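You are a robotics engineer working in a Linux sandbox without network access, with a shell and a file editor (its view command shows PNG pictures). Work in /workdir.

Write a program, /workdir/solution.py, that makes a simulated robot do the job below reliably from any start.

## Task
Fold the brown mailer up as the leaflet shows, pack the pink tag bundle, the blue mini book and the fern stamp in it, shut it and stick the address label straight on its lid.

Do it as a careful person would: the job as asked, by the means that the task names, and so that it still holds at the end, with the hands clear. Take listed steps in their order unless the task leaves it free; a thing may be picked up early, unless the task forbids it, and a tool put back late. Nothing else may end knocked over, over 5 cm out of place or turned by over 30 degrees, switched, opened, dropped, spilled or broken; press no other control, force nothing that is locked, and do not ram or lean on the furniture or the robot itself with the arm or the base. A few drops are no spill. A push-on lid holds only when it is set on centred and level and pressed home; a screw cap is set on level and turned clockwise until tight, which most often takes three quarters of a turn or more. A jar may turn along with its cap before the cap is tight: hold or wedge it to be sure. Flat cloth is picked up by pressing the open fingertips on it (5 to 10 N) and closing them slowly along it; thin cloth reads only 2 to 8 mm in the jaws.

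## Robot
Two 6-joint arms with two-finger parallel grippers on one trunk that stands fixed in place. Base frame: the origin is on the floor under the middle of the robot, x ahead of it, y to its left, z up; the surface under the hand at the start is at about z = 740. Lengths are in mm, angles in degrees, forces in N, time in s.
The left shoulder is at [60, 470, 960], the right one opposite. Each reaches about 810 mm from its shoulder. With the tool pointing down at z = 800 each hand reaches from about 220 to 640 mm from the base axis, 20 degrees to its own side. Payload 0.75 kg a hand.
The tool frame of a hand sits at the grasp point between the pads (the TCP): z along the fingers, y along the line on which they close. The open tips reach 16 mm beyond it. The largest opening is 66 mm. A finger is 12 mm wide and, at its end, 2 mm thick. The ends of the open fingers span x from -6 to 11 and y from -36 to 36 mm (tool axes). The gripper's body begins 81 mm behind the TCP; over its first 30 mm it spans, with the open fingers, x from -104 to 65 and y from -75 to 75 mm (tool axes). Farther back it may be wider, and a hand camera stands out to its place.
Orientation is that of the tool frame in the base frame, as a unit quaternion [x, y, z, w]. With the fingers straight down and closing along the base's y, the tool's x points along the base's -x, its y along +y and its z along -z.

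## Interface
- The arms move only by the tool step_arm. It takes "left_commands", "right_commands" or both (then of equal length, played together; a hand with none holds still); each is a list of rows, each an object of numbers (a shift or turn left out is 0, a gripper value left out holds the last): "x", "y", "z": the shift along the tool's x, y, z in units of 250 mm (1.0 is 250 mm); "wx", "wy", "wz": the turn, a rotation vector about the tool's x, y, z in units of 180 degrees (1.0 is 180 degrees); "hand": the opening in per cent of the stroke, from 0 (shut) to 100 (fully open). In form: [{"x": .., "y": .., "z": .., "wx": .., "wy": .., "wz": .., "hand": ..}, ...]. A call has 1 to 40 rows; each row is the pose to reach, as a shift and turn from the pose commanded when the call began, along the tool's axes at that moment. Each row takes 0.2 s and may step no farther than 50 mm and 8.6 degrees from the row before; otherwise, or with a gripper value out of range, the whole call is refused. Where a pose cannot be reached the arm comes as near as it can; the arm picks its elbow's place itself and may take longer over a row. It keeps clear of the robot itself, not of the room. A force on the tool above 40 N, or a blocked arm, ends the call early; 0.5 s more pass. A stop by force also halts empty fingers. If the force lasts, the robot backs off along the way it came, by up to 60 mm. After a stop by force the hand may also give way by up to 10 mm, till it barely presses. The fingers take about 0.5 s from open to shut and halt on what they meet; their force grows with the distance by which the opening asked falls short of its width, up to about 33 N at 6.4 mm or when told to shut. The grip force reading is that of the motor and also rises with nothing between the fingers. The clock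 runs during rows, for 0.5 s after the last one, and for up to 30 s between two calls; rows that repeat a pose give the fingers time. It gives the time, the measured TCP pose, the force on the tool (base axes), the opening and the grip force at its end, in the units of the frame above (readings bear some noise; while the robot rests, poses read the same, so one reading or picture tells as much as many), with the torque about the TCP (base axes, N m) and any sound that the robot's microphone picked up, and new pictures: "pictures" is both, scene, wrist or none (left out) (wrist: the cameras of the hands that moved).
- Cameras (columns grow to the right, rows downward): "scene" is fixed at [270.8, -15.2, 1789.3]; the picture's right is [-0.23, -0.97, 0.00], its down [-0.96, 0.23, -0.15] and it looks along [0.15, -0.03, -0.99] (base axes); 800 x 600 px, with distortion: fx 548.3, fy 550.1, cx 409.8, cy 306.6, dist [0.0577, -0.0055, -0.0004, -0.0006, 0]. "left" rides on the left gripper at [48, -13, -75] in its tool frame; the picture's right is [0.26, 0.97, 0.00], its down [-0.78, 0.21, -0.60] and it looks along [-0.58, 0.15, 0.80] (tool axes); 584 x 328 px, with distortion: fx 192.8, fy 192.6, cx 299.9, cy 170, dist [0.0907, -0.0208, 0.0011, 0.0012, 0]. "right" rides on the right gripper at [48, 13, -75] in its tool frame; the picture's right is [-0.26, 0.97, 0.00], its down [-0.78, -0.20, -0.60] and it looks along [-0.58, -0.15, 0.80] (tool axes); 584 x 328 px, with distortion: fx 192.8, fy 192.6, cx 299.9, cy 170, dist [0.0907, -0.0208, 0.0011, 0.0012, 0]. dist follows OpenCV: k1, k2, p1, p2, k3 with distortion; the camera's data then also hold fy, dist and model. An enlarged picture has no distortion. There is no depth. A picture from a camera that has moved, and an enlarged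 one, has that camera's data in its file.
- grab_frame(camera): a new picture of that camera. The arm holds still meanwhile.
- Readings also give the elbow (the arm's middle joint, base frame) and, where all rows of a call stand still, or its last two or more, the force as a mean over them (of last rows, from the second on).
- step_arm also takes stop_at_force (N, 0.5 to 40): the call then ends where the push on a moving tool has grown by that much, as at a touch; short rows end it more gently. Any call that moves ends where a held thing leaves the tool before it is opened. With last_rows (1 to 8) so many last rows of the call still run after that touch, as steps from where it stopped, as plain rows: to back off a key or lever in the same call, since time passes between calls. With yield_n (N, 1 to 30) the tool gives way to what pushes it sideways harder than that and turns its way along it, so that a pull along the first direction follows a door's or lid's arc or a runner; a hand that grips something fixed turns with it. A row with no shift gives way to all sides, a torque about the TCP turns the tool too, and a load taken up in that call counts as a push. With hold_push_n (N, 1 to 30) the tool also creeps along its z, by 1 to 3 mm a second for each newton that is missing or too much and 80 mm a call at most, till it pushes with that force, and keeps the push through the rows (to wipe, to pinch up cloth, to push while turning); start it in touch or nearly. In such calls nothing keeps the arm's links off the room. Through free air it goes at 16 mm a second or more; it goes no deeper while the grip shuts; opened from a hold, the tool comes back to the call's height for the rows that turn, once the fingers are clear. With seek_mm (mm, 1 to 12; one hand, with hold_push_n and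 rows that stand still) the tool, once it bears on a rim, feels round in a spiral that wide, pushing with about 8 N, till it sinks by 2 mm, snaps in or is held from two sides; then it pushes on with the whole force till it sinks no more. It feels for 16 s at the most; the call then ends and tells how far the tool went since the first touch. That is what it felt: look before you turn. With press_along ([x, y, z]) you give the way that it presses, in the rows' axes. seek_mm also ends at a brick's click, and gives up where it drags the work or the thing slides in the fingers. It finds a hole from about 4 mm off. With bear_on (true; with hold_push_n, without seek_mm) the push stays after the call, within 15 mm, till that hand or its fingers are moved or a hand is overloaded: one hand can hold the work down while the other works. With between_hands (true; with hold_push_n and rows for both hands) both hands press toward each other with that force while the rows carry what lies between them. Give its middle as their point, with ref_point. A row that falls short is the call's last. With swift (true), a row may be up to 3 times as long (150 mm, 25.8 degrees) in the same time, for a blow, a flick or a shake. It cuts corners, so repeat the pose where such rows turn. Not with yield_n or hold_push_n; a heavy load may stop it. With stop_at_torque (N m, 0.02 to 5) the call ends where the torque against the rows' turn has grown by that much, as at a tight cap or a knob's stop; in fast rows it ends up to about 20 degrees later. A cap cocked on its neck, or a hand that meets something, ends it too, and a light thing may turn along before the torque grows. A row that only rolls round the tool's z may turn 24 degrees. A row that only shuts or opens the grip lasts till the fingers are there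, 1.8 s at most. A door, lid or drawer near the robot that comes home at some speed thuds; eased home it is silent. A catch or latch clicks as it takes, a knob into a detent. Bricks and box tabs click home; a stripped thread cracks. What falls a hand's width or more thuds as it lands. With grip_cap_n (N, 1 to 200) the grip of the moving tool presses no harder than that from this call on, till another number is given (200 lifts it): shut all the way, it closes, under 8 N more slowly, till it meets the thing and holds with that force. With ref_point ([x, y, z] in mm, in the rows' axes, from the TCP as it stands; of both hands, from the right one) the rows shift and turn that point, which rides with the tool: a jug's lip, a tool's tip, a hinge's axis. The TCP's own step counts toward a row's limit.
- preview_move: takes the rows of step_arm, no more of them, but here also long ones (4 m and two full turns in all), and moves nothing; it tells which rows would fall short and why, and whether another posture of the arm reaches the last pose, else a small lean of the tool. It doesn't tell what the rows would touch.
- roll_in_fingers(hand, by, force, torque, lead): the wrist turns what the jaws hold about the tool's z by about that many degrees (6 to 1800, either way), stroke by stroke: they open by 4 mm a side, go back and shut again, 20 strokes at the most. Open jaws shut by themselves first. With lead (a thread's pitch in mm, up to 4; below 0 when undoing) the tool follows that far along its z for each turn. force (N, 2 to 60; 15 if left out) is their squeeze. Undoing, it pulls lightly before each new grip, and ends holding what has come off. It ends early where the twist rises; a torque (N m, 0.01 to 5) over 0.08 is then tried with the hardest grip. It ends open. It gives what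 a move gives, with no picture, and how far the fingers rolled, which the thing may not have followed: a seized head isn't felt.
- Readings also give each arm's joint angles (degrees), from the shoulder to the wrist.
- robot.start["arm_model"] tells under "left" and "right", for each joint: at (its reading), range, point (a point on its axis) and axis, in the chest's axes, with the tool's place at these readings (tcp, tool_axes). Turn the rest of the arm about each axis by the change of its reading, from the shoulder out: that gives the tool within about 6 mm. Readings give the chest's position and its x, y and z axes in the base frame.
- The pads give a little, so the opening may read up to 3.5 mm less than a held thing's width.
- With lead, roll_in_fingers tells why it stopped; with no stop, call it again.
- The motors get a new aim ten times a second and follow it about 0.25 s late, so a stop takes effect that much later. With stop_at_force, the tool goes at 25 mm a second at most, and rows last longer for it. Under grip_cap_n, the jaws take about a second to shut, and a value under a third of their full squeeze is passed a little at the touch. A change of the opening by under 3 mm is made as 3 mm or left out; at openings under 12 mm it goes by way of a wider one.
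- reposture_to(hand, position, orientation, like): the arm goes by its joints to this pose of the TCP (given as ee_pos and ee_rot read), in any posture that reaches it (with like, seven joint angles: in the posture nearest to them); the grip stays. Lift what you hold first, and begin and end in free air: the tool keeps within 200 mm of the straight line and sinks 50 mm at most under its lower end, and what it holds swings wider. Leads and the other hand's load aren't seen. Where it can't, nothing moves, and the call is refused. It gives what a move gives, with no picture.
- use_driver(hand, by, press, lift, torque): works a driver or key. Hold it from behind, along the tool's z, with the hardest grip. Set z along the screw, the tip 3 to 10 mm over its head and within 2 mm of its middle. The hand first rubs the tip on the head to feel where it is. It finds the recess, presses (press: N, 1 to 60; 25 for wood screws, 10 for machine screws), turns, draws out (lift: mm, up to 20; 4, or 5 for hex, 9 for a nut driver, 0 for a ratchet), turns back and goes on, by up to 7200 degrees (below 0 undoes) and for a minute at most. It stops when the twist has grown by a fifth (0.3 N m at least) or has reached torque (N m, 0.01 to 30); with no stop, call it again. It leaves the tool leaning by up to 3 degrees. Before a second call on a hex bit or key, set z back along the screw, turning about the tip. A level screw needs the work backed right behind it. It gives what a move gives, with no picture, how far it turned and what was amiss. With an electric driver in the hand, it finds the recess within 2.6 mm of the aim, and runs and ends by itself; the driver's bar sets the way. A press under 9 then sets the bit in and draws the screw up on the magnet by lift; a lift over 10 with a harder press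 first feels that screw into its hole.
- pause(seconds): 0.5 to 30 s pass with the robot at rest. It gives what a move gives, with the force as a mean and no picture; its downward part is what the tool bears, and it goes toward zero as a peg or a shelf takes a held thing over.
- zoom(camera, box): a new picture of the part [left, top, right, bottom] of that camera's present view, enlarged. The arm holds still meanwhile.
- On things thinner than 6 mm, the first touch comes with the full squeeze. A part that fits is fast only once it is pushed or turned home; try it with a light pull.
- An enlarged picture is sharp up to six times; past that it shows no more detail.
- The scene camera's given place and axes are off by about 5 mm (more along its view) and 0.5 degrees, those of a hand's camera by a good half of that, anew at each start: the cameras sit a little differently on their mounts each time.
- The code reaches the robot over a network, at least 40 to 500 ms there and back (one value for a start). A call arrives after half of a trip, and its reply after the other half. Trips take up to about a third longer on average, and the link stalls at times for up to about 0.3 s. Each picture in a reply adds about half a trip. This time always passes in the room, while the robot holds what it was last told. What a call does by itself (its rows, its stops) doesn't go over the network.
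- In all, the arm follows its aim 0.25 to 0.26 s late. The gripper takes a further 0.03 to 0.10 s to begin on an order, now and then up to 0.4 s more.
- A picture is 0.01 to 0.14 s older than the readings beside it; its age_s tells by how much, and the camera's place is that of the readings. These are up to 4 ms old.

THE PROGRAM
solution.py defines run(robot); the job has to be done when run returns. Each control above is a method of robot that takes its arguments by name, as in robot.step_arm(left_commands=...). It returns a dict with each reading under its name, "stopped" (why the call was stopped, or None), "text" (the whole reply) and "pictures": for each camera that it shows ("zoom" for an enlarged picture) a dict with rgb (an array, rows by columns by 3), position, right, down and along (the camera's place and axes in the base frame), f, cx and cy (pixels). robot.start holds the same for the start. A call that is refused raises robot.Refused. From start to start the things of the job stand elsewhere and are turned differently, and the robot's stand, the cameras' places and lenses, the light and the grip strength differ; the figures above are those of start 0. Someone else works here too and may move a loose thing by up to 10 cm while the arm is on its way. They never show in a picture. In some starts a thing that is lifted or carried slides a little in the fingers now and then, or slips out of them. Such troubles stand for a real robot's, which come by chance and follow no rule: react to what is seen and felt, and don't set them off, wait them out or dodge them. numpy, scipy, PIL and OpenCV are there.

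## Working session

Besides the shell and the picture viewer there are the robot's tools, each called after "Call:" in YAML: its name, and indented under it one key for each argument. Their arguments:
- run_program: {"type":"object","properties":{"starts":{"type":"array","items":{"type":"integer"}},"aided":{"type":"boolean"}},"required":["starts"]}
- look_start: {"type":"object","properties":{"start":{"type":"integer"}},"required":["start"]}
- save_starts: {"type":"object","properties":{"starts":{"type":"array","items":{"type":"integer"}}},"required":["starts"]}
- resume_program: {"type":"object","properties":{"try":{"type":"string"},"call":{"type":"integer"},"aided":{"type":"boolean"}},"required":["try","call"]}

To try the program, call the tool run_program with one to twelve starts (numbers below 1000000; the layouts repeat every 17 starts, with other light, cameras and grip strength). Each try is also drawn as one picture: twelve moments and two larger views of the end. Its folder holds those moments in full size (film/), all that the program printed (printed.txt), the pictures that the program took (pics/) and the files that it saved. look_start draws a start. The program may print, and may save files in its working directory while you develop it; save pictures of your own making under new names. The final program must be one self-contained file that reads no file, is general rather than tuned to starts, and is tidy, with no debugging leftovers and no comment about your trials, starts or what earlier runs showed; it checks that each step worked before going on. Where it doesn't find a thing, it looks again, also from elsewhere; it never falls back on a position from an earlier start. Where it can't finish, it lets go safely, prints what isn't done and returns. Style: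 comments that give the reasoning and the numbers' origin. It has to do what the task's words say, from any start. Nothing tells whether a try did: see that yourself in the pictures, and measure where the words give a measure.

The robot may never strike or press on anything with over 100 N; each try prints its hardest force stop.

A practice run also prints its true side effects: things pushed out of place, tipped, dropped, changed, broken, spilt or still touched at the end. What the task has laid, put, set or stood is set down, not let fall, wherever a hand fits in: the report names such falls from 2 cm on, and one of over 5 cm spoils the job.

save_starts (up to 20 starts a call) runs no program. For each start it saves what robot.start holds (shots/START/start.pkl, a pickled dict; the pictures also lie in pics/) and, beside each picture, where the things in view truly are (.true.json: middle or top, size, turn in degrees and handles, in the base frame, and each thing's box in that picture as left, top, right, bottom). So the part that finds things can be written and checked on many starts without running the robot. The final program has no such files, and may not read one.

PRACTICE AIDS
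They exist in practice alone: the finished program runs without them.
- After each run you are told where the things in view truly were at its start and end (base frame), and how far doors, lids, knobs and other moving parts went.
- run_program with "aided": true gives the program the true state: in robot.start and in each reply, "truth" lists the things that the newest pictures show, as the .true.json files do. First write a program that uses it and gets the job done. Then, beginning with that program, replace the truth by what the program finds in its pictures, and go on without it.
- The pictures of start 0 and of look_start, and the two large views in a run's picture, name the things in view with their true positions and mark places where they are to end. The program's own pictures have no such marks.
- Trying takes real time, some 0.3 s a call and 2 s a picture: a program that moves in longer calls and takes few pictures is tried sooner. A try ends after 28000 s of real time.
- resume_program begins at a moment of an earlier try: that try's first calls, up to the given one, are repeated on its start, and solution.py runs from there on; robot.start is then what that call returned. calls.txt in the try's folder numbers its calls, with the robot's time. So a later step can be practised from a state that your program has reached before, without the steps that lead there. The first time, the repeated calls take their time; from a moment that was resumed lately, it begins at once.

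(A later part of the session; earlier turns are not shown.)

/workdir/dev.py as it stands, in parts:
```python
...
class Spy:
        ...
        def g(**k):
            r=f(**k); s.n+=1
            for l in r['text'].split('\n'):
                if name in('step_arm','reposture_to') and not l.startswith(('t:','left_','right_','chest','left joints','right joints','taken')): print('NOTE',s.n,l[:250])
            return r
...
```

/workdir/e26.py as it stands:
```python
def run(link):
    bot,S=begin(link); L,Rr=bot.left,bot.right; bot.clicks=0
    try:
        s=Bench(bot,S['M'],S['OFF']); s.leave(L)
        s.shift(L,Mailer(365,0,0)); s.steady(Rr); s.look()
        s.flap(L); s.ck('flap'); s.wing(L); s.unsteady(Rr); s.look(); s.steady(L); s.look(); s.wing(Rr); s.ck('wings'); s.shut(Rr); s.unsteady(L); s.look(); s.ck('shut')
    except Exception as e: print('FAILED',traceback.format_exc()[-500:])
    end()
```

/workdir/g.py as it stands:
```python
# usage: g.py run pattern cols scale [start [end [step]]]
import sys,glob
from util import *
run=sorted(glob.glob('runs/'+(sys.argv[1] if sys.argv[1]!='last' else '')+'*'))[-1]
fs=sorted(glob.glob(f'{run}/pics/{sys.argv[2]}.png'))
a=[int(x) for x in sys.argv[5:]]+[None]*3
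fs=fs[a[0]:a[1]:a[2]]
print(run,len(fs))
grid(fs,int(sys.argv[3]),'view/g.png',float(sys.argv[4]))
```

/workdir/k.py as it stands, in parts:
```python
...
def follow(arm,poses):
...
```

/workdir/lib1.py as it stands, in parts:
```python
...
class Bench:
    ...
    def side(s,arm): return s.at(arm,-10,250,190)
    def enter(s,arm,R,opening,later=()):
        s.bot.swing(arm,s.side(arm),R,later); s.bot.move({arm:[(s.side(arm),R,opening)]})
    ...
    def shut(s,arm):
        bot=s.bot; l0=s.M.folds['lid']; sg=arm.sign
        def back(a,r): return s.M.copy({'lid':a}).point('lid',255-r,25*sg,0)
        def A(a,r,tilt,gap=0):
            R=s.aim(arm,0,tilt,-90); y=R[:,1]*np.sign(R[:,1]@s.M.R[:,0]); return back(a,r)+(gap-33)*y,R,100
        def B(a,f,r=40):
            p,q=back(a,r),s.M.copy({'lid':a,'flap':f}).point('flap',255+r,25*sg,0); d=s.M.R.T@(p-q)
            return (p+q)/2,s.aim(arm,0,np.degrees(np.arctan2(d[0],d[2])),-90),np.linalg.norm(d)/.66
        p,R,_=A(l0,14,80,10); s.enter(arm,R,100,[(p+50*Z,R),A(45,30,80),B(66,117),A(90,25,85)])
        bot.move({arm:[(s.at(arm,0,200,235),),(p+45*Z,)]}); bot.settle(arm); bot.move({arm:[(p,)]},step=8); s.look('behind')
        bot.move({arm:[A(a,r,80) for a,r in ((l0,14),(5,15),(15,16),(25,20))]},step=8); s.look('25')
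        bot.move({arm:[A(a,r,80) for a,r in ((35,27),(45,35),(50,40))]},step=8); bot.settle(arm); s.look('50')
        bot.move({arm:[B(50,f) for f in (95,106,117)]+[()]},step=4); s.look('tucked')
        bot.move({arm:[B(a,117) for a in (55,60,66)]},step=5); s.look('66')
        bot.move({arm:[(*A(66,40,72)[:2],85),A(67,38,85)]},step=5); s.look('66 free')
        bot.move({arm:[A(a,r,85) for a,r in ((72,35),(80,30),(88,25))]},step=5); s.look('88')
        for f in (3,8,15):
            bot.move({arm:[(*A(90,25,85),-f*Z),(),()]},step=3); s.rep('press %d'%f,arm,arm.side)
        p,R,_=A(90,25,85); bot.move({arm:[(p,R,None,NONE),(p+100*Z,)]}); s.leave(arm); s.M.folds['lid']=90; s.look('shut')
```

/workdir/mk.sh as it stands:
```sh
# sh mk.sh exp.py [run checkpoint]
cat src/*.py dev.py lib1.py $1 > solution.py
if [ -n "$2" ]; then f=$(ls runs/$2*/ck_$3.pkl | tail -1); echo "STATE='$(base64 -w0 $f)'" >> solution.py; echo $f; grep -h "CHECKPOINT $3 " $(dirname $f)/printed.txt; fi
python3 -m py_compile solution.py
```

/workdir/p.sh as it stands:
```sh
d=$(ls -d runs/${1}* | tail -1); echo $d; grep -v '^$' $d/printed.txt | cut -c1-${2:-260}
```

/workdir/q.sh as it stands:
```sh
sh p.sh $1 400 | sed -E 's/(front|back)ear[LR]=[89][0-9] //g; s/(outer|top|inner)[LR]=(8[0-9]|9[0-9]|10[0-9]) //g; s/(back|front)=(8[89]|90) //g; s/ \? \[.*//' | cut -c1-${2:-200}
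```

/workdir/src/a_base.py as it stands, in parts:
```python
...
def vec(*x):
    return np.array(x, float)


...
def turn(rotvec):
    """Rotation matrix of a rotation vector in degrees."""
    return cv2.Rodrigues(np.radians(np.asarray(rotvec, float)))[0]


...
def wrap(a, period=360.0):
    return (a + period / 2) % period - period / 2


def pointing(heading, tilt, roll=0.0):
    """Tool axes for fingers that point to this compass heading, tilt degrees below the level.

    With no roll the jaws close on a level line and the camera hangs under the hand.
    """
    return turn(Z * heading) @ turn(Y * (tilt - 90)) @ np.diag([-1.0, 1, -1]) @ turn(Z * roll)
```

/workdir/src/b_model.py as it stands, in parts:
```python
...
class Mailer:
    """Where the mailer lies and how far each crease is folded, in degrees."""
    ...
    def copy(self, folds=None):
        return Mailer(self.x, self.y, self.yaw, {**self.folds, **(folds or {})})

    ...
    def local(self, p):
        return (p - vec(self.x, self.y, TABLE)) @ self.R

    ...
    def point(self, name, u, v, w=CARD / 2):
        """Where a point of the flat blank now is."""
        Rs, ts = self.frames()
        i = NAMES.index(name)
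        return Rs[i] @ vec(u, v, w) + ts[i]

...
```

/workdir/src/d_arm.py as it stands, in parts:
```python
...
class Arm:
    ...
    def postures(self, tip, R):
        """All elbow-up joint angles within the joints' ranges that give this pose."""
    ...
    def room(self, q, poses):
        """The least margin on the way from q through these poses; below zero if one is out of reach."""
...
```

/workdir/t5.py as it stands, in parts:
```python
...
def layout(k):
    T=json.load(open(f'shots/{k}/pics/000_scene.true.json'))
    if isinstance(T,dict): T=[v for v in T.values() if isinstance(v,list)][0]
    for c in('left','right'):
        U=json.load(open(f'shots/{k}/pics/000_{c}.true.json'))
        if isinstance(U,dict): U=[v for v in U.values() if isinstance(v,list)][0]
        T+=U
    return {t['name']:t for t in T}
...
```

View /workdir/start0/pics/000_scene.png

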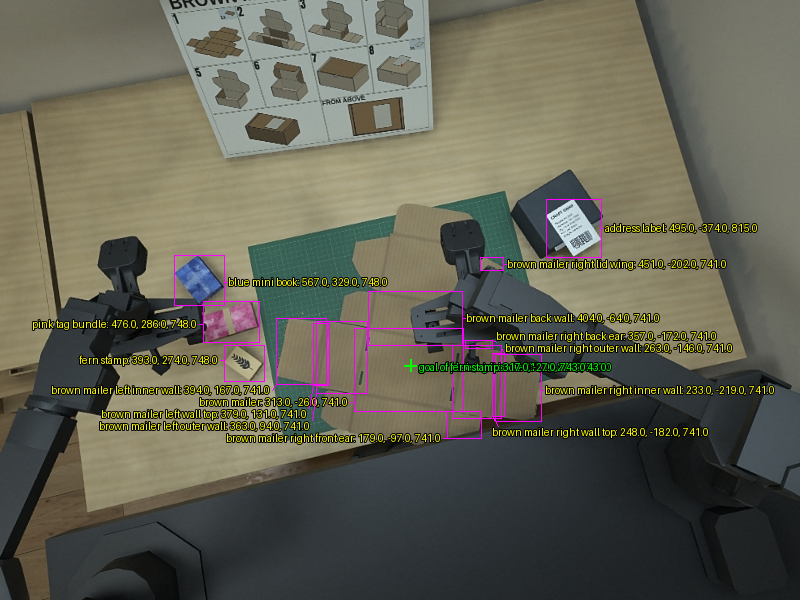

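```bash
cd /workdir && python3 - <<'E'
s=open('lib1.py').read()
s=s.replace("s.enter(arm,R,100,[(p+50*Z,R),A(45,30,80),B(66,117),A(90,25,85)])","s.enter(arm,R,100,[(p+50*Z,R),A(45,30,80),B(66,117),A(90,25,85),(A(90,25,85)[0]+100*Z,R),(s.side(arm),R)])")
open('lib1.py','w').write(s)
E
sh mk.sh e26.py 043 packed; python3 mock.py 16 | grep -v '@332'
```

```text
runs/043_start16/ck_packed.pkl
CHECKPOINT packed call 759
room 23.498466393432285 [ 15.8  20.1 102.8  86.7  69.1  66.6]
CHECKPOINT flap call 797
CHECKPOINT wings call 849
MOCK call 850 right limit [ 40.  -1. 112. 172. -59. -42.]
MOCK call 865 right limit [ 60.  34.  72. 172. -67. -23.]
MOCK call 873 right limit [ 61.  35.  74. 175. -66. -23.]
MOCK call 877 right limit [ 62.  33.  76. 175. -65. -22.]
MOCK call 881 right limit [ 63.  36.  80. 174. -60. -20.]
FAILED        ~~~~~~~^^^^^
  File "solution.py", line 794, in leave
    s.bot.move({arm:[(arm.pose()[0],None,None,NONE)]+[(p,) for p in via]+[(s.side(arm),)]})
    ~~~~~~~~~~^^^^^^^^^^^^^^^^^^^^^^^^^^^^^^^^^^^^^^^^^^^^^^^^^^^^^^^^^^^^^^^^^^^^^^^^^^^^^
  File "solution.py", line 438, in move
    rows = self.plan(paths, step)
  File "solution.py", line 431, in plan
    raise Failed('the %s hand cannot reach %s' % (arm.side, np.round(goal[arm][0])))
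Failed: the right hand cannot reach [ 355. -250.  930.]

start 16 t 144 calls 128
```

```bash
cd /workdir && cat > /tmp/t.py <<'E'
exec(open('k.py').read())
M=Mailer(365,0,0,{'back':90,'front':90})
for arm in (L,Rr):
  sg=arm.sign
  for roll in (-90,90):
    aim=lambda h,t,r:M.R@pointing(sg*h,t,sg*r)
    def back(a,r): return M.copy({'lid':a}).point('lid',255-r,25*sg,0)
    def A(a,r,tilt,gap=0):
        R=aim(0,tilt,roll); y=R[:,1]*np.sign(R[:,1]@M.R[:,0]); return back(a,r)+(gap-33)*y,R,100
    def B(a,f,r=40):
        p,q=back(a,r),M.copy({'lid':a,'flap':f}).point('flap',255+r,25*sg,0); d=M.R.T@(p-q)
        return (p+q)/2,aim(0,np.degrees(np.arctan2(d[0],d[2])),roll),np.linalg.norm(d)/.66
    P=[A(0,14,80,10),A(45,30,80),B(50,117),B(66,117),A(90,25,85)]
    print(arm.side,roll,follow(arm,P)); print([ (M.local(p[0]),np.degrees(np.arcsin(-p[1][2,2])).round()) for p in P])
    for p in P: print(arm.postures(*p[:2]))
E
python3 /tmp/t.py
```

```text
left -90 ['margin -11 j5 53..81 j4 -42..-5 j6 146..186 elbow 53', 'margin 0 j5 -80..-53 j4 138..175 j6 -34..6 elbow 53']
[(array([ 40.,  25., 177.]), np.float64(80.0)), (array([-34.,  25., 134.]), np.float64(80.0)), (array([-20.,  25., 120.]), np.float64(72.0)), (array([-30.,  25.,  96.]), np.float64(56.0)), (array([-67.,  25.,  73.]), np.float64(85.0))]
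[array([ 55.,  41.,  53.,  -8.,  81., 146.]), array([ 55.,  41.,  53., 172., -80., -34.])]
[array([ 62.,  33.,  74., -10.,  68., 155.]), array([ 62.,  33.,  74., 170., -68., -25.])]
[array([ 64.,  33.,  79., -19.,  61., 162.]), array([ 64.,  33.,  79., 161., -61., -18.])]
[array([  71.,   34.,   89.,  -42.,   53., -174.]), array([ 71.,  34.,  89., 138., -53.,   6.])]
[array([ 64.,  37.,  80.,  -5.,  61., 156.]), array([ 64.,  37.,  80., 175., -61., -24.])]
left 90 ['margin 28 j5 54..81 j4 -42..-5 j6 -34..5 elbow 51', 'margin -10 j5 -81..-54 j4 138..175 j6 146..185 elbow 51']
[(array([ 40.,  25., 177.]), np.float64(80.0)), (array([-34.,  25., 134.]), np.float64(80.0)), (array([-20.,  25., 120.]), np.float64(72.0)), (array([-30.,  25.,  96.]), np.float64(56.0)), (array([-67.,  25.,  73.]), np.float64(85.0))]
[array([ 55.,  42.,  51.,  -8.,  81., -34.]), array([ 55.,  42.,  51., 172., -81., 146.])]
[array([ 62.,  34.,  73., -10.,  69., -24.]), array([ 62.,  34.,  73., 170., -69., 156.])]
[array([ 64.,  34.,  77., -19.,  62., -18.]), array([ 64.,  34.,  77., 161., -62., 162.])]
[array([ 71.,  34.,  88., -42.,  54.,   5.]), array([  71.,   34.,   88.,  138.,  -54., -175.])]
[array([ 64.,  37.,  79.,  -5.,  61., -24.]), array([ 64.,  37.,  79., 175., -61., 156.])]
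right -90 ['margin -11 j5 53..80 j4 -42..-5 j6 146..186 elbow 53', 'margin 0 j5 -80..-53 j4 138..175 j6 -34..6 elbow 53']
[(array([ 40., -25., 177.]), np.float64(80.0)), (array([-34., -25., 134.]), np.float64(80.0)), (array([-20., -25., 120.]), np.float64(72.0)), (array([-30., -25.,  96.]), np.float64(56.0)), (array([-67., -25.,  73.]), np.float64(85.0))]
[array([ 55.,  40.,  53.,  -8.,  80., 146.]), array([ 55.,  40.,  53., 172., -80., -34.])]
[array([ 62.,  33.,  74., -10.,  68., 155.]), array([ 62.,  33.,  74., 170., -68., -25.])]
[array([ 64.,  33.,  79., -19.,  61., 162.]), array([ 64.,  33.,  79., 161., -61., -18.])]
[array([  71.,   34.,   89.,  -42.,   53., -174.]), array([ 71.,  34.,  89., 138., -53.,   6.])]
[array([ 64.,  37.,  80.,  -5.,  61., 156.]), array([ 64.,  37.,  80., 175., -61., -24.])]
right 90 ['margin 29 j5 54..81 j4 -42..-5 j6 -34..5 elbow 52', 'margin -10 j5 -81..-54 j4 138..175 j6 146..185 elbow 52']
[(array([ 40., -25., 177.]), np.float64(80.0)), (array([-34., -25., 134.]), np.float64(80.0)), (array([-20., -25., 120.]), np.float64(72.0)), (array([-30., -25.,  96.]), np.float64(56.0)), (array([-67., -25.,  73.]), np.float64(85.0))]
[array([ 55.,  41.,  52.,  -8.,  81., -34.]), array([ 55.,  41.,  52., 172., -81., 146.])]
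[array([ 62.,  34.,  73., -10.,  68., -24.]), array([ 62.,  34.,  73., 170., -68., 156.])]
[array([ 64.,  34.,  78., -19.,  62., -18.]), array([ 64.,  34.,  78., 161., -62., 162.])]
[array([ 71.,  34.,  88., -42.,  54.,   5.]), array([  71.,   34.,   88.,  138.,  -54., -175.])]
[array([ 64.,  37.,  79.,  -5.,  61., -24.]), array([ 64.,  37.,  79., 175., -61., 156.])]
```

```bash
cd /workdir && python3 - <<'E'
s=open('lib1.py').read()
s=s.replace("R=s.aim(arm,0,tilt,-90); y=R[:,1]*np.sign(R[:,1]@s.M.R[:,0]); return back","R=s.aim(arm,0,tilt,-72); y=R[:,1]*np.sign(R[:,1]@s.M.R[:,0]); return back")
s=s.replace("np.degrees(np.arctan2(d[0],d[2])),-90),np.linalg.norm(d)/.66","np.degrees(np.arctan2(d[0],d[2])),-72),np.linalg.norm(d)/.66/.95")
open('lib1.py','w').write(s)
E
sh mk.sh e26.py 043 packed; python3 mock.py 16 | grep -v '@332'
```

```text
runs/043_start16/ck_packed.pkl
CHECKPOINT packed call 759
room 23.498466393432285 [ 15.8  20.1 102.8  86.7  69.1  66.6]
CHECKPOINT flap call 797
CHECKPOINT wings call 849
CHECKPOINT shut call 895
start 16 t 150 calls 136
```

Call:
resume_program:
  try: "043_start16"
  call: 759
  aided: true

```text
start 16: the program ran to its end; ended at 1350 s after 156 calls; force stops 0; side effects: none; picture: runs/044_start16/film.png
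truly, at the start (base frame, mm): brown mailer middle [332.0, -29.0, 741.0], turned -87.0 degrees; pink tag bundle middle [447.0, 401.0, 748.0], turned -108.0 degrees; brown mailer inside top [336.0, -29.0, 743.0], turned -87.0 degrees; blue mini book middle [540.0, 340.0, 748.0], turned 75.0 degrees; fern stamp middle [297.0, 290.0, 748.0], turned -36.0 degrees; address label middle [380.0, -379.0, 815.0], turned -65.0 degrees; brown mailer back wall middle [430.0, -23.0, 741.0], turned to -0.0 degrees (shut 90.0, open 0.0); brown mailer front wall middle [234.0, -35.0, 741.0], turned to 0.0 degrees (shut 90.0, open 0.0); brown mailer right outer wall middle [339.0, -159.0, 741.0], turned to 0.0 degrees (shut 90.0, open 0.0); brown mailer right back ear middle [435.0, -141.0, 741.0], turned to 0.0 degrees (shut 90.0, open 0.0); brown mailer right front ear middle [242.0, -152.0, 741.0], turned to -0.0 degrees (shut 90.0, open 0.0); brown mailer left outer wall middle [324.0, 101.0, 741.0], turned to 0.0 degrees (shut 90.0, open 0.0); brown mailer right wall top middle [342.0, -199.0, 741.0], turned to 0.0 degrees (shut 90.0, open 0.0); brown mailer left back ear middle [421.0, 94.0, 741.0], turned to 0.0 degrees (shut 90.0, open 0.0); brown mailer left front ear middle [228.0, 83.0, 741.0], turned to -0.0 degrees (shut 90.0, open 0.0); brown mailer lid middle [526.0, -18.0, 741.0], turned to -0.0 degrees (shut 90.0, open 0.0)
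truly, at the end (base frame, mm): brown mailer middle [341.0, -12.0, 742.0], turned -110.0 degrees; address label middle [380.0, -379.0, 815.0], turned -65.0 degrees; brown mailer right lid wing middle [310.0, -117.0, 844.0], turned to -9.6 degrees (shut 90.0, open 0.0); brown mailer left wall top middle [372.0, 73.0, 815.0], turned to 80.8 degrees (shut 90.0, open 0.0); brown mailer left lid wing middle [362.0, 63.0, 815.0], turned to 100.1 degrees (shut 90.0, open 0.0); brown mailer left outer wall middle [373.0, 76.0, 778.0], turned to 89.7 degrees (shut 90.0, open 0.0); label feeder middle [414.0, -363.0, 777.0], turned -65.0 degrees; brown mailer lid middle [346.0, -14.0, 839.0], turned to 64.5 degrees (shut 90.0, open 0.0); brown mailer tuck flap middle [290.0, 7.0, 832.0], turned to 105.3 degrees (shut 90.0, open 0.0); brown mailer front wall middle [283.0, 10.0, 778.0], turned to 89.3 degrees (shut 90.0, open 0.0); brown mailer back wall middle [398.0, -32.0, 778.0], turned to 91.0 degrees (shut 90.0, open 0.0)
truly, parts that move: brown mailer back wall turns from 90 (shut) to 0 (open) degrees: -0 at the start, -0 to 91.1 on the way, 91 at the end; brown mailer front wall turns from 90 (shut) to 0 (open) degrees: 0 at the start, 0 to 89.5 on the way, 89.3 at the end; brown mailer right outer wall turns from 90 (shut) to 0 (open) degrees: 0 at the start, 0 to 90.3 on the way, 89.7 at the end; brown mailer right back ear turns from 90 (shut) to 0 (open) degrees: 0 at the start, 0 to 89.9 on the way, 89.6 at the end; brown mailer right front ear turns from 90 (shut) to 0 (open) degrees: -0 at the start, -0 to 89.9 on the way, 89.6 at the end; brown mailer left outer wall turns from 90 (shut) to 0 (open) degrees: 0 at the start, 0 to 90.3 on the way, 89.7 at the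 end; brown mailer right wall top turns from 90 (shut) to 0 (open) degrees: 0 at the start, 0 to 94.8 on the way, 94.8 at the end; brown mailer left back ear turns from 90 (shut) to 0 (open) degrees: 0 at the start, 0 to 89.6 on the way, 89.6 at the end
```

```bash
cd /workdir && sh q.sh 044 220
```

```text
runs/044_start16
769 carried  tip [-37.  61.  47.] err [2.9 4.4 0.2] F [-3.  6.  5.] lid=-5 @373,0,741 y0 t0
775 look front=91 lid=-5 @372,0 y0
783 steady  tip [-21. -98.  72.] err [ 1.1 -3.4 -5.4] F [ 2.  4. 10.] lid=-5 @372,0,742 y0 t0
786 look lid=-5 @372,0 y0
room 23.75935813436633 [ 15.1  19.3 104.   87.   68.8  66. ]
793 flap gripped 1.8  tip [ 82.  63. 242.] err [2.2 0.9 3.2] F [-3.  2.  1.] lid=-5 @372,0,742 y0 t0
801 flap bent lid=-2 flap=151 wingL=-4 @375,0 y-1
807 flap lid=-3 flap=91 @375,0 y-2
CHECKPOINT flap call 807
817 45 back=91 wingL=31 @375,0 y-1
821 135 lid=-8 flap=91 wingL=131 @375,0 y-1
824 pinched 8.1  tip [ 64.  38. 139.] err [-0.6 -3.2 -1.3] F [-3.  1.  1.] flap=91 lid=-3 wingL=172 @375,0,742 y-1 t0
830 wing L lid=-6 flap=91 @375,0 y-1
834 look lid=-6 flap=91 wingL=101 @375,0 y-1
840 steady  tip [-23.  95.  73.] err [-1.5  0.9 -3.7] F [-0. -1. 12.] flap=91 lid=-6 wingL=101 @375,0,742 y-1 t0
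843 look lid=-6 flap=91 wingL=101 @375,0 y-1
853 45 lid=2 wingL=101 wingR=21 @373,-1 y-2
857 135 back=91 lid=14 flap=91 wingL=100 wingR=19 @372,-1 y-3
860 pinched 0.0  tip [ 74. -39. 141.] err [ 3.9 -0.6  0.8] F [-4. -3.  2.] back=91 flap=91 lid=2 wingL=100 wingR=16 @370,-2,742 y-4 t0
866 wing R back=91 lid=2 flap=91 wingL=100 wingR=16 @350,-9 y-16
CHECKPOINT wings call 866
875 behind back=91 lid=4 flap=111 wingL=100 wingR=16 @349,-9 y-16
879 25 back=91 lid=21 flap=95 wingL=100 wingR=15 @349,-9 y-16
884 50 back=91 lid=53 flap=91 wingL=100 @349,-9 y-16
888 tucked back=91 lid=54 flap=114 wingL=100 @348,-10 y-16
892 66 back=91 lid=68 flap=114 wingL=100 wingR=-11 @348,-10 y-16
896 66 free back=91 lid=66 flap=105 wingL=100 wingR=-10 @348,-10 y-16
900 88 back=91 lid=87 flap=93 wingL=100 wingR=-25 @343,-11 y-19
902 press 3  tip [-56. -36.  73.] err [10.4 -0.7  1.4] F [ 3. -6.  9.] back=91 flap=91 lid=89 wingL=100 wingR=-25 @342,-11,742 y-20 t0
904 press 8  tip [-57. -36.  73.] err [ 9.6 -0.6  1.4] F [ 2. -1. 14.] back=91 flap=91 lid=89 wingL=100 wingR=-26 @341,-11,741 y-20 t0
906 press 15  tip [-57. -36.  73.] err [ 9.4 -0.5  1.4] F [ 4. -2. 21.] back=91 flap=91 lid=89 wingL=100 wingR=-26 @341,-11,741 y-20 t0
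911 shut back=91 lid=65 flap=105 wingL=100 wingR=-10 @341,-11 y-20
915 look back=91 lid=64 flap=105 wingL=100 wingR=-10 @341,-12 y-20
CHECKPOINT shut call 915
```

```bash
cd /workdir && ls runs/044_start16/pics | tr '\n' ' '; python3 g.py 044 '*right*' 4 0.8
```

```text
832_right.json 832_right.png 842_scene.json 842_scene.png 846_scene.json 846_scene.png 847_left.json 847_left.png 848_right.json 848_right.png 856_right.json 856_right.png 857_scene.json 857_scene.png 858_left.json 858_left.png 859_right.json 859_right.png 866_left.json 866_left.png 872_scene.json 872_scene.png 873_left.json 873_left.png 874_right.json 874_right.png 878_scene.json 878_scene.png 879_left.json 879_left.png 880_right.json 880_right.png 888_scene.json 888_scene.png 889_left.json 889_left.png 890_right.json 890_right.png 892_scene.json 892_scene.png 893_left.json 893_left.png 894_right.json 894_right.png 897_left.json 897_left.png 901_scene.json 901_scene.png 902_left.json 902_left.png 903_right.json 903_right.png 905_scene.json 905_scene.png 906_left.json 906_left.png 907_right.json 907_right.png 913_left.json 913_left.png 914_scene.json 914_scene.png 915_left.json 915_left.png 916_right.json 916_right.png 924_scene.json 924_scene.png 925_left.json 925_left.png 926_right.json 926_right.png 928_scene.json 928_scene.png 929_left.json 929_left.png 930_right.json 930_right.png 933_right.json 933_right.png 937_scene.json 937_scene.png 938_left.json 938_left.png 939_right.json 939_right.png 946_scene.json 946_scene.png 947_left.json 947_left.png 948_right.json 948_right.png 950_scene.json 950_scene.png 951_left.json 951_left.png 952_right.json 952_right.png 955_scene.json 955_scene.png 956_left.json 956_left.png 957_right.json 957_right.png 959_scene.json 959_scene.png 960_left.json 960_left.png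 961_right.json 961_right.png 963_scene.json 963_scene.png 964_left.json 964_left.png 965_right.json 965_right.png 967_scene.json 967_scene.png 968_left.json 968_left.png 969_right.json 969_right.png 971_scene.json 971_scene.png 972_left.json 972_left.png 973_right.json 973_right.png 975_right.json 975_right.png 977_right.json 977_right.png 979_right.json 979_right.png 982_scene.json 982_scene.png 983_left.json 983_left.png 984_right.json 984_right.png 986_scene.json 986_scene.png 987_left.json 987_left.png 988_right.json 988_right.png runs/044_start16 27
```

View /workdir/view/g.png

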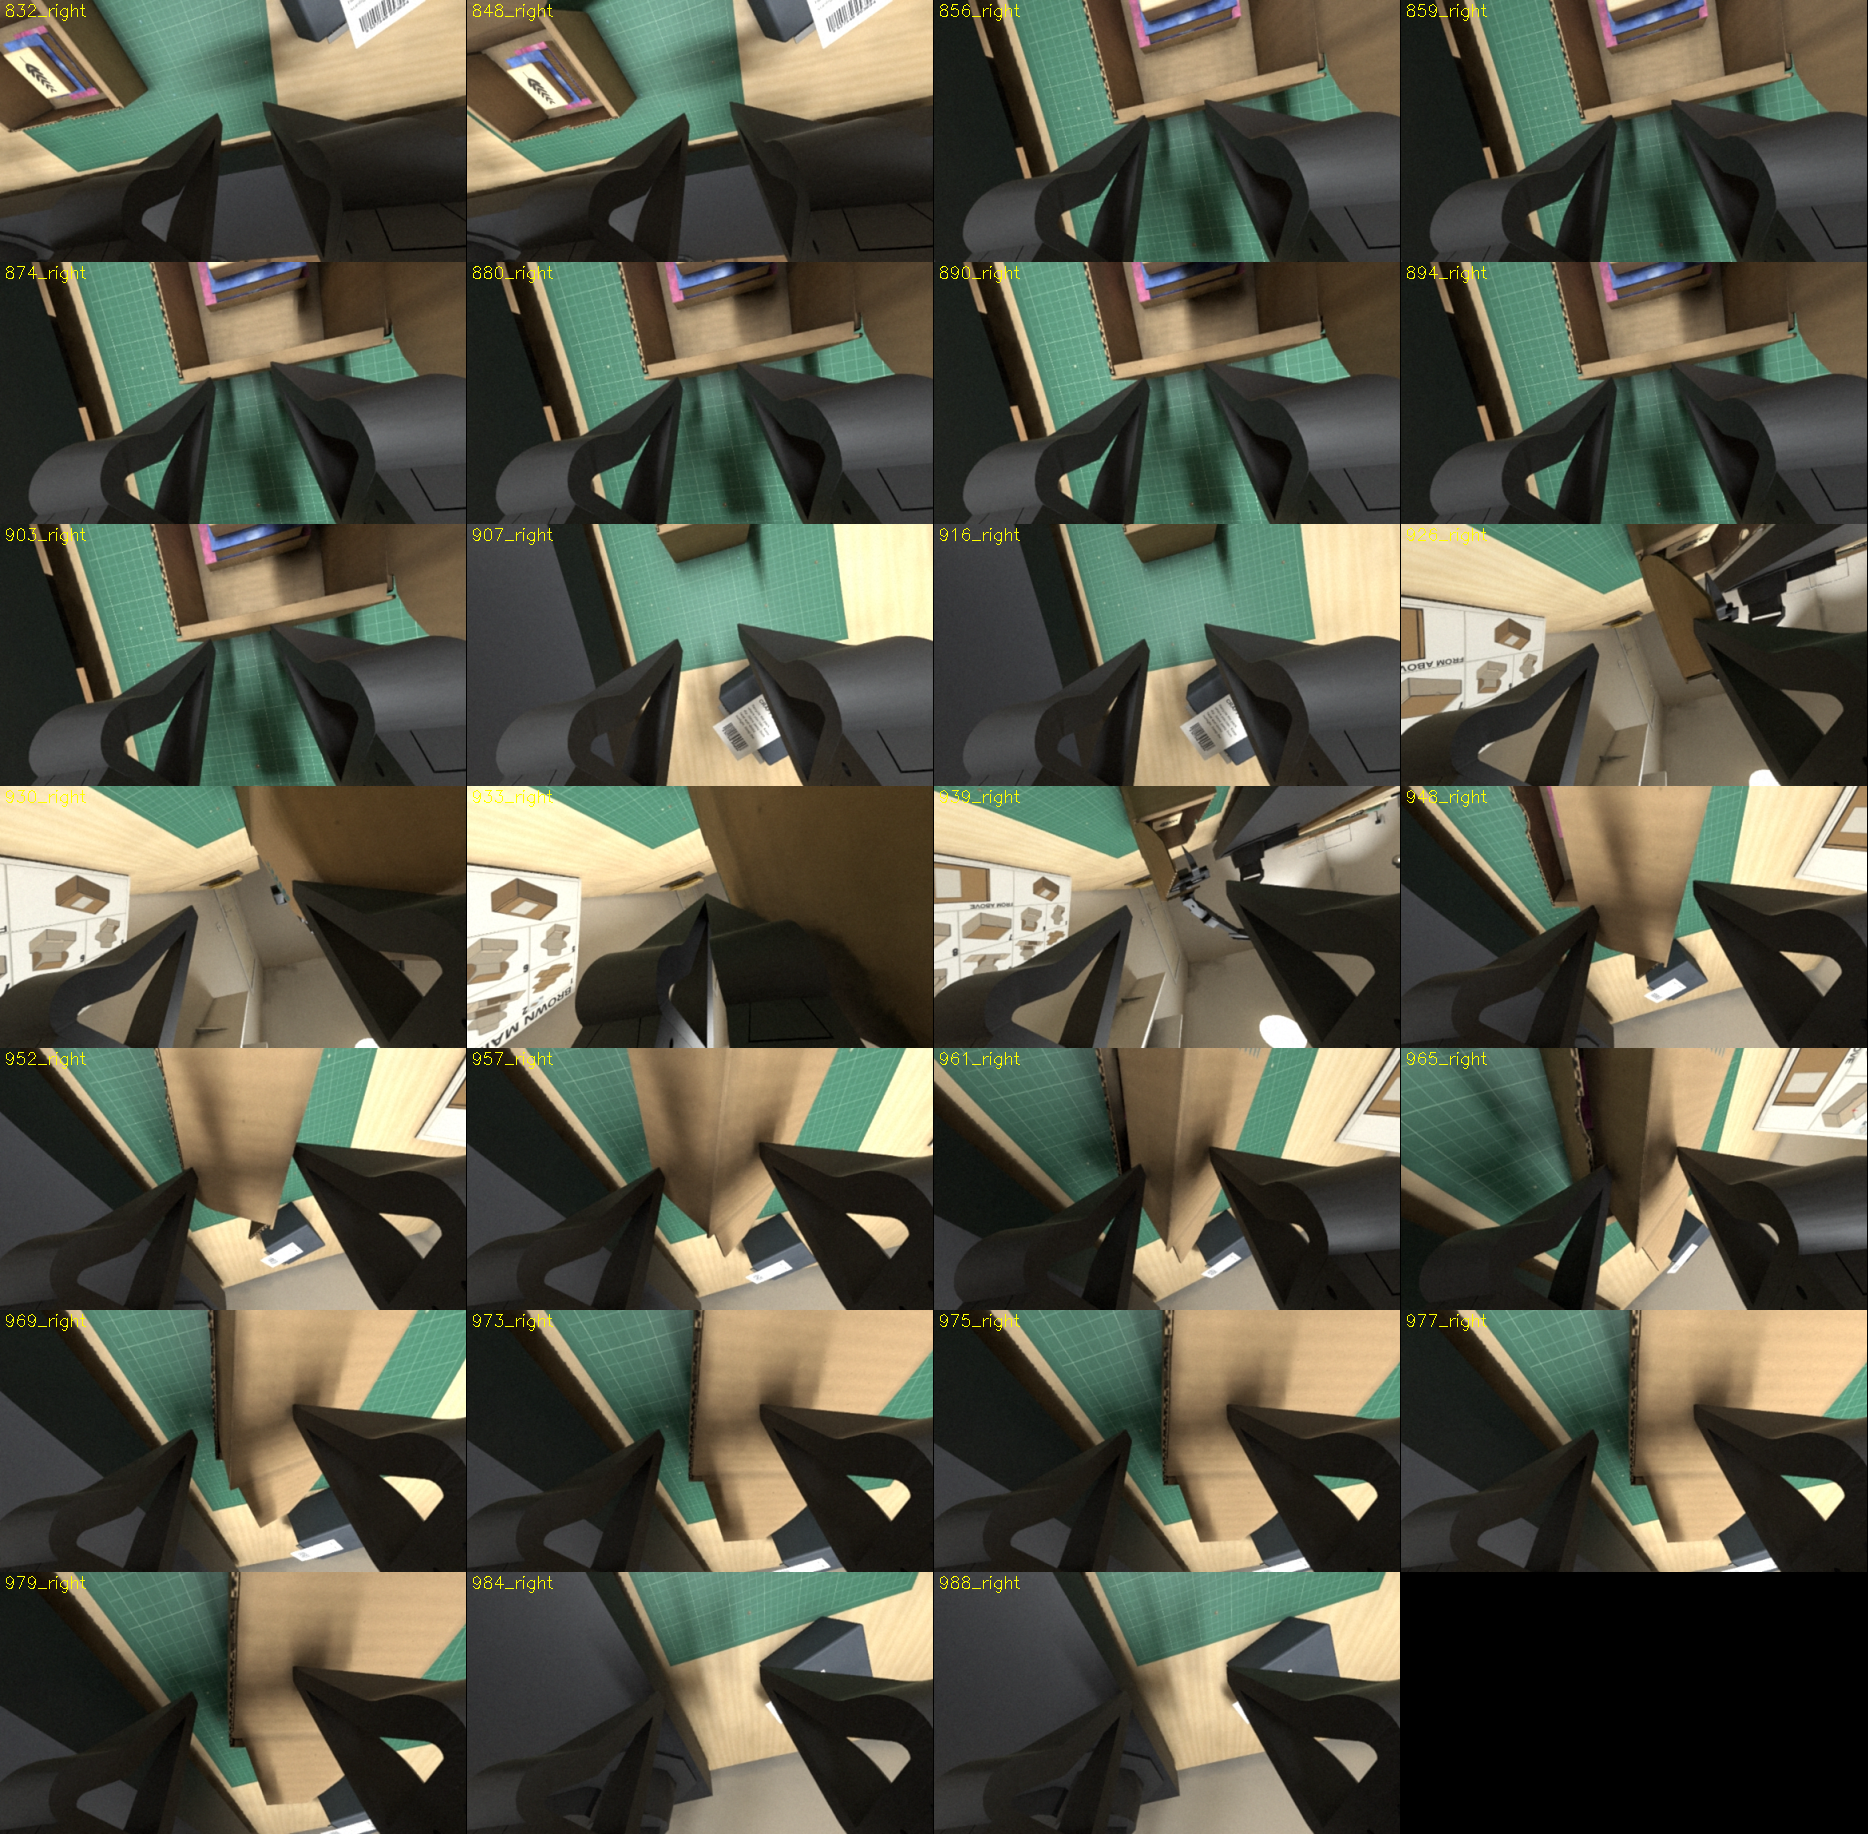

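```bash
cd /workdir && cat util.py | head -40; python3 - <<'E'
from util import *
import cv2,numpy as np
ims=[]
for n in (878,888,892,914,924,928,937,946):
    im=cv2.imread(f'runs/044_start16/pics/{n}_scene.png'); ims.append(cv2.resize(im[200:400,290:530],None,fx=2,fy=2,interpolation=cv2.INTER_CUBIC))
for n in ('889_left','893_left','897_left','926_right'):
    im=cv2.imread(f'runs/044_start16/pics/{n}.png'); ims.append(cv2.resize(im[:,95:489],(480,400),interpolation=cv2.INTER_CUBIC))
cv2.imwrite('view/g.png',np.vstack([np.hstack(ims[i:i+4]) for i in (0,4,8)]))
E
```

```text
import numpy as np, cv2, json
def loadpic(path):
    d=json.load(open(path+'.json'))
    for k in ('position','right','down','along'): d[k]=np.array(d[k],float)
    d['rgb']=cv2.imread(path+'.png')[:,:,::-1].copy()
    return d
def project(p,P):
    P=np.asarray(P,float)-p['position']
    z=P@p['along']; x=P@p['right']/z; y=P@p['down']/z
    if p.get('dist') is not None:
        k1,k2,p1,p2,k3=p['dist']; r2=x*x+y*y; f=1+k1*r2+k2*r2*r2+k3*r2**3
        x,y=x*f+2*p1*x*y+p2*(r2+2*x*x),y*f+p1*(r2+2*y*y)+2*p2*x*y
    return np.stack([p['cx']+p['f']*x,p['cy']+p.get('fy',p['f'])*y],-1)
def ortho(p,c,yaw,ur,vr,z,res):
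    a=np.radians(yaw); U=np.array([np.cos(a),np.sin(a),0]);V=np.array([-np.sin(a),np.cos(a),0])
    u=np.arange(ur[1],ur[0],-res); v=np.arange(vr[1],vr[0],-res)
    P=np.array([c[0],c[1],z])+u[:,None,None]*U+v[None,:,None]*V
    m=project(p,P).astype(np.float32)
    return cv2.remap(p['rgb'],m[...,0],m[...,1],cv2.INTER_LINEAR)
def grid(files,cols,out,scale=1.0,labels=True):
    ims=[]
    for f in files:
        im=cv2.imread(f) if isinstance(f,str) else f
        ims.append(im)
    w=int(max(i.shape[1] for i in ims)*scale); h=int(max(i.shape[0] for i in ims)*scale)
    res=[]
    for f,im in zip(files,ims):
        s=min(w/im.shape[1],h/im.shape[0]); im=cv2.resize(im,None,fx=s,fy=s,interpolation=cv2.INTER_AREA)
        c=np.zeros((h,w,3),np.uint8); c[:im.shape[0],:im.shape[1]]=im[:h,:w]
        if labels and isinstance(f,str): cv2.putText(c,f.split('/')[-1][:-4],(4,16),0,0.55,(0,255,255),1)
        res.append(c)
    while len(res)%cols: res.append(res[0]*0)
    cv2.imwrite(out,np.vstack([np.hstack(res[i:i+cols]) for i in range(0,len(res),cols)]))
```

View /workdir/view/g.png

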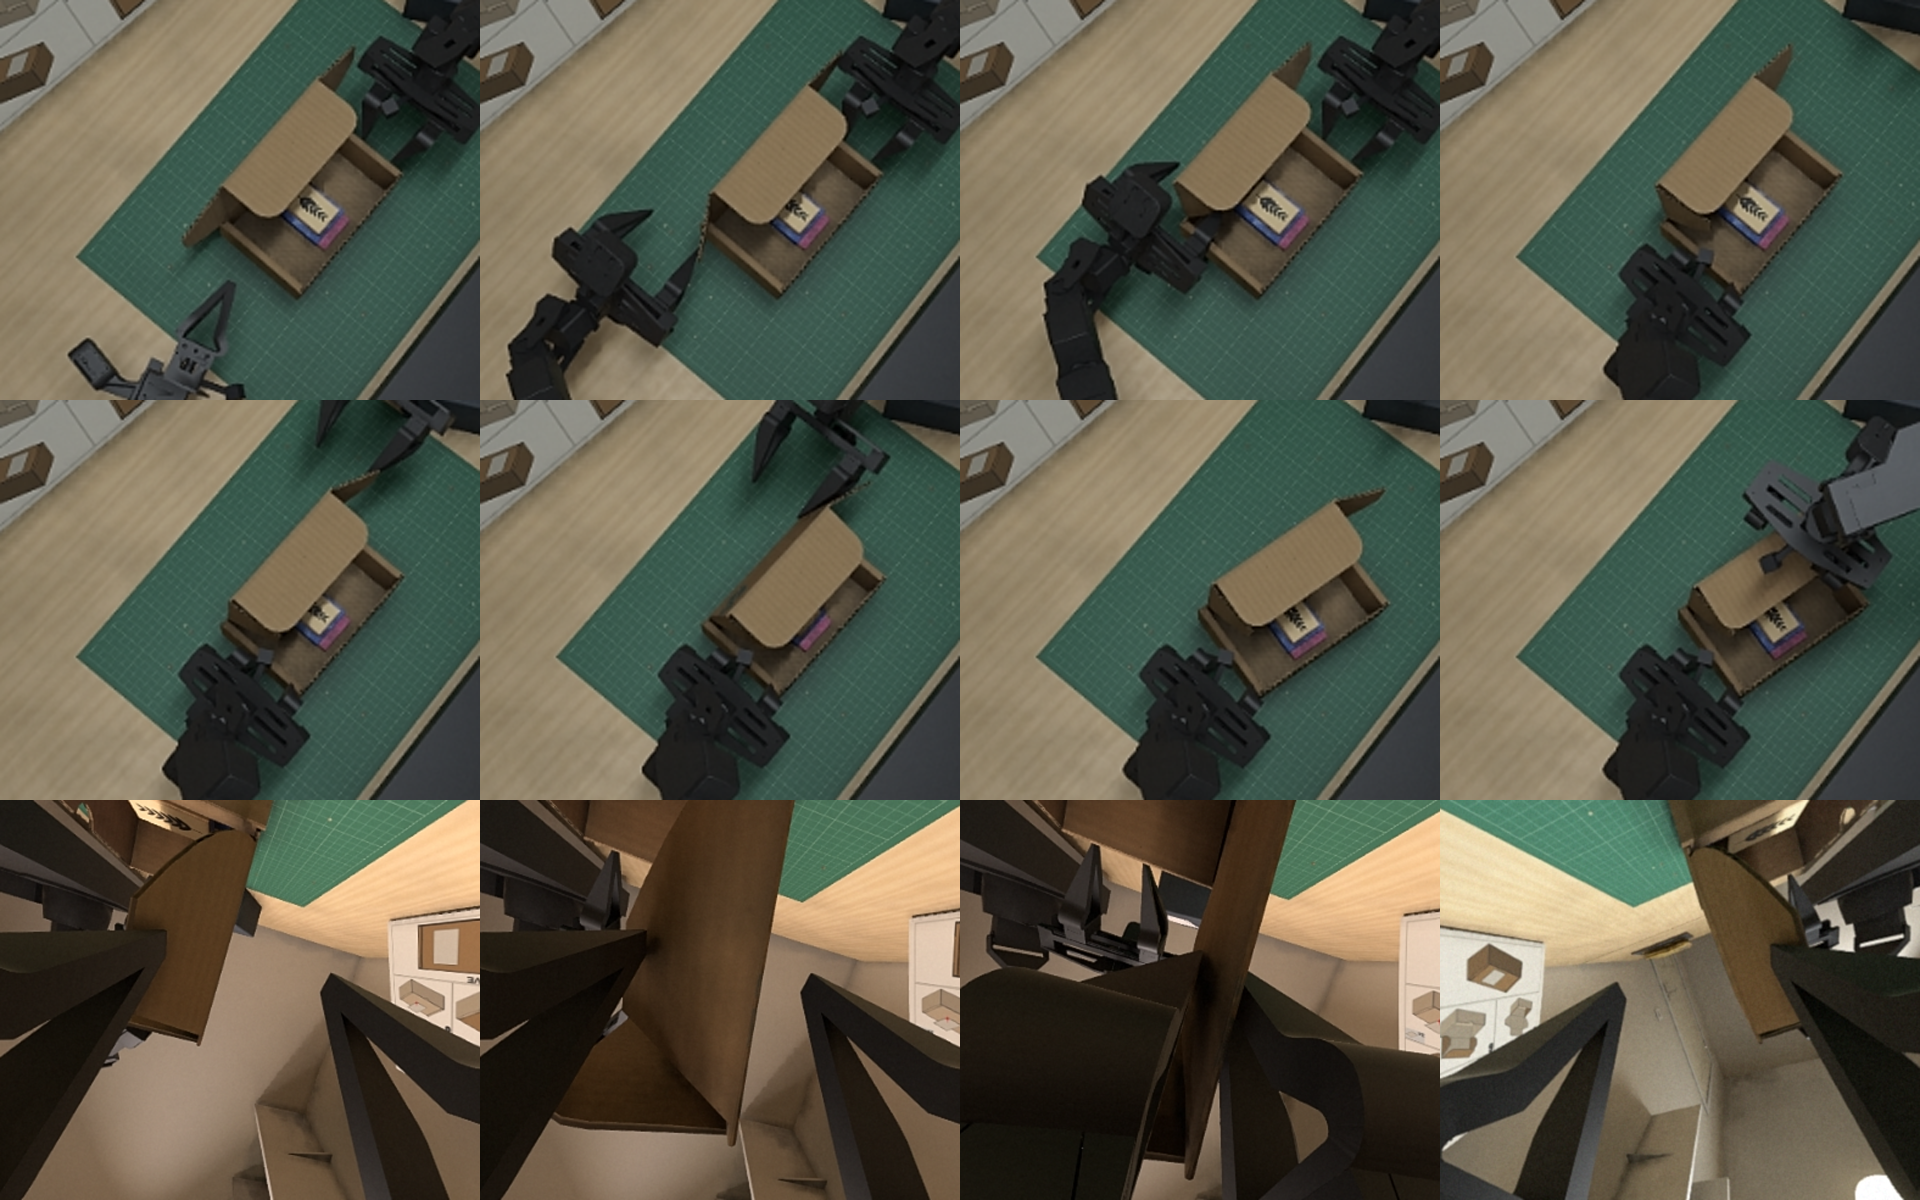

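```bash
cd /workdir && cat > /tmp/t.py <<'E'
exec(open('k.py').read())
print(Rr.range.T, Rr.points)
for k in range(17):
    t=layout(k)['address label']; h=wrap(t['yaw']+90); c=vec(*t['centre']); d=turn(Z*h)@X; out=[]
    for beta,psi in((20,0),(30,0),(40,0),(50,0),(30,25),(30,45),(30,-25),(30,-45)):
        best=None
        for roll in(90,-90):
            R0=pointing(h,beta,roll); n=R0[:,1]*np.sign(R0[2,1]); R=turn(n*psi)@R0; p=c-31*d
            for q in Rr.postures(p,R):
                m=min(Rr.room(q,[(p-40*R[:,2],R),(p,R),(p+70*Z+15*d,R)]),abs(q[4])-10)
                if best is None or m>best[0]: best=m,roll
        out.append('%d/%d:%s'%(beta,psi,best and '%.0f%s'%(best[0],'+-'[best[1]<0])))
    print(k,c,round(h),*out)
E
python3 /tmp/t.py
```

```text
[[-175. -104.    2. -175. -105. -175.]
 [ 175.   70.  178.  175.  126.  175.]] [[  60. -470.  912.]
 [  60. -470.  960.]
 [ 181. -293. 1178.]
 [ 294. -128. 1181.]
 [ 350.  -45. 1182.]
 [ 349.  -47. 1077.]]
0 [ 495. -374.  815.] 19 20/0:23+ 30/0:25+ 40/0:19+ 50/0:1+ 30/25:39+ 30/45:33+ 30/-25:30- 30/-45:37+
1 [ 422. -306.  815.] -8 20/0:32- 30/0:32- 40/0:31- 50/0:21- 30/25:16- 30/45:18+ 30/-25:38- 30/-45:28-
2 [ 378. -333.  815.] -19 20/0:33- 30/0:32- 40/0:33- 50/0:29- 30/25:12- 30/45:6+ 30/-25:39- 30/-45:29+
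3 [ 434. -364.  815.] -10 20/0:25- 30/0:25- 40/0:28- 50/0:17- 30/25:13- 30/45:20+ 30/-25:41- 30/-45:31-
4 [ 362. -446.  815.] -22 20/0:15- 30/0:13- 40/0:15- 50/0:18- 30/25:-3- 30/45:8+ 30/-25:34- 30/-45:36-
5 [ 403. -382.  815.] 30 20/0:12+ 30/0:12+ 40/0:16+ 50/0:12+ 30/25:32+ 30/45:36+ 30/-25:9- 30/-45:22-
6 [ 463. -277.  815.] -28 20/0:32+ 30/0:38+ 40/0:42+ 50/0:36- 30/25:37- 30/45:26- 30/-25:25- 30/-45:11+
7 [ 494. -429.  815.] 37 20/0:37+ 30/0:38+ 40/0:29+ 50/0:19+ 30/25:36+ 30/45:25+ 30/-25:23+ 30/-45:25-
8 [ 412. -326.  815.] 9 20/0:14- 30/0:15- 40/0:19- 50/0:9- 30/25:14+ 30/45:28+ 30/-25:34- 30/-45:36-
9 [ 424. -454.  815.] 30 20/0:23+ 30/0:22+ 40/0:25+ 50/0:19+ 30/25:42+ 30/45:32+ 30/-25:8+ 30/-45:15-
10 [ 474. -335.  815.] 29 20/0:23+ 30/0:24+ 40/0:21+ 50/0:5+ 30/25:41+ 30/45:33+ 30/-25:25- 30/-45:38+
11 [ 415. -287.  815.] -3 20/0:30- 30/0:30- 40/0:30- 50/0:19- 30/25:15- 30/45:19+ 30/-25:39- 30/-45:29-
12 [ 360. -397.  815.] 3 20/0:4- 30/0:2- 40/0:5- 50/0:12- 30/25:5+ 30/45:21+ 30/-25:22- 30/-45:38-
13 [ 408. -386.  815.] 17 20/0:7+ 30/0:7+ 40/0:12+ 50/0:8+ 30/25:22+ 30/45:39+ 30/-25:17- 30/-45:34-
14 [ 356. -355.  815.] -1 20/0:13- 30/0:11- 40/0:14- 50/0:18- 30/25:0+ 30/45:13+ 30/-25:33- 30/-45:36-
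15 [ 467. -340.  815.] -11 20/0:33- 30/0:34- 40/0:28- 50/0:17- 30/25:20- 30/45:25+ 30/-25:37- 30/-45:27-
16 [ 380. -379.  815.] 25 20/0:5+ 30/0:5+ 40/0:9+ 50/0:11+ 30/25:24+ 30/45:39+ 30/-25:9- 30/-45:25-
```

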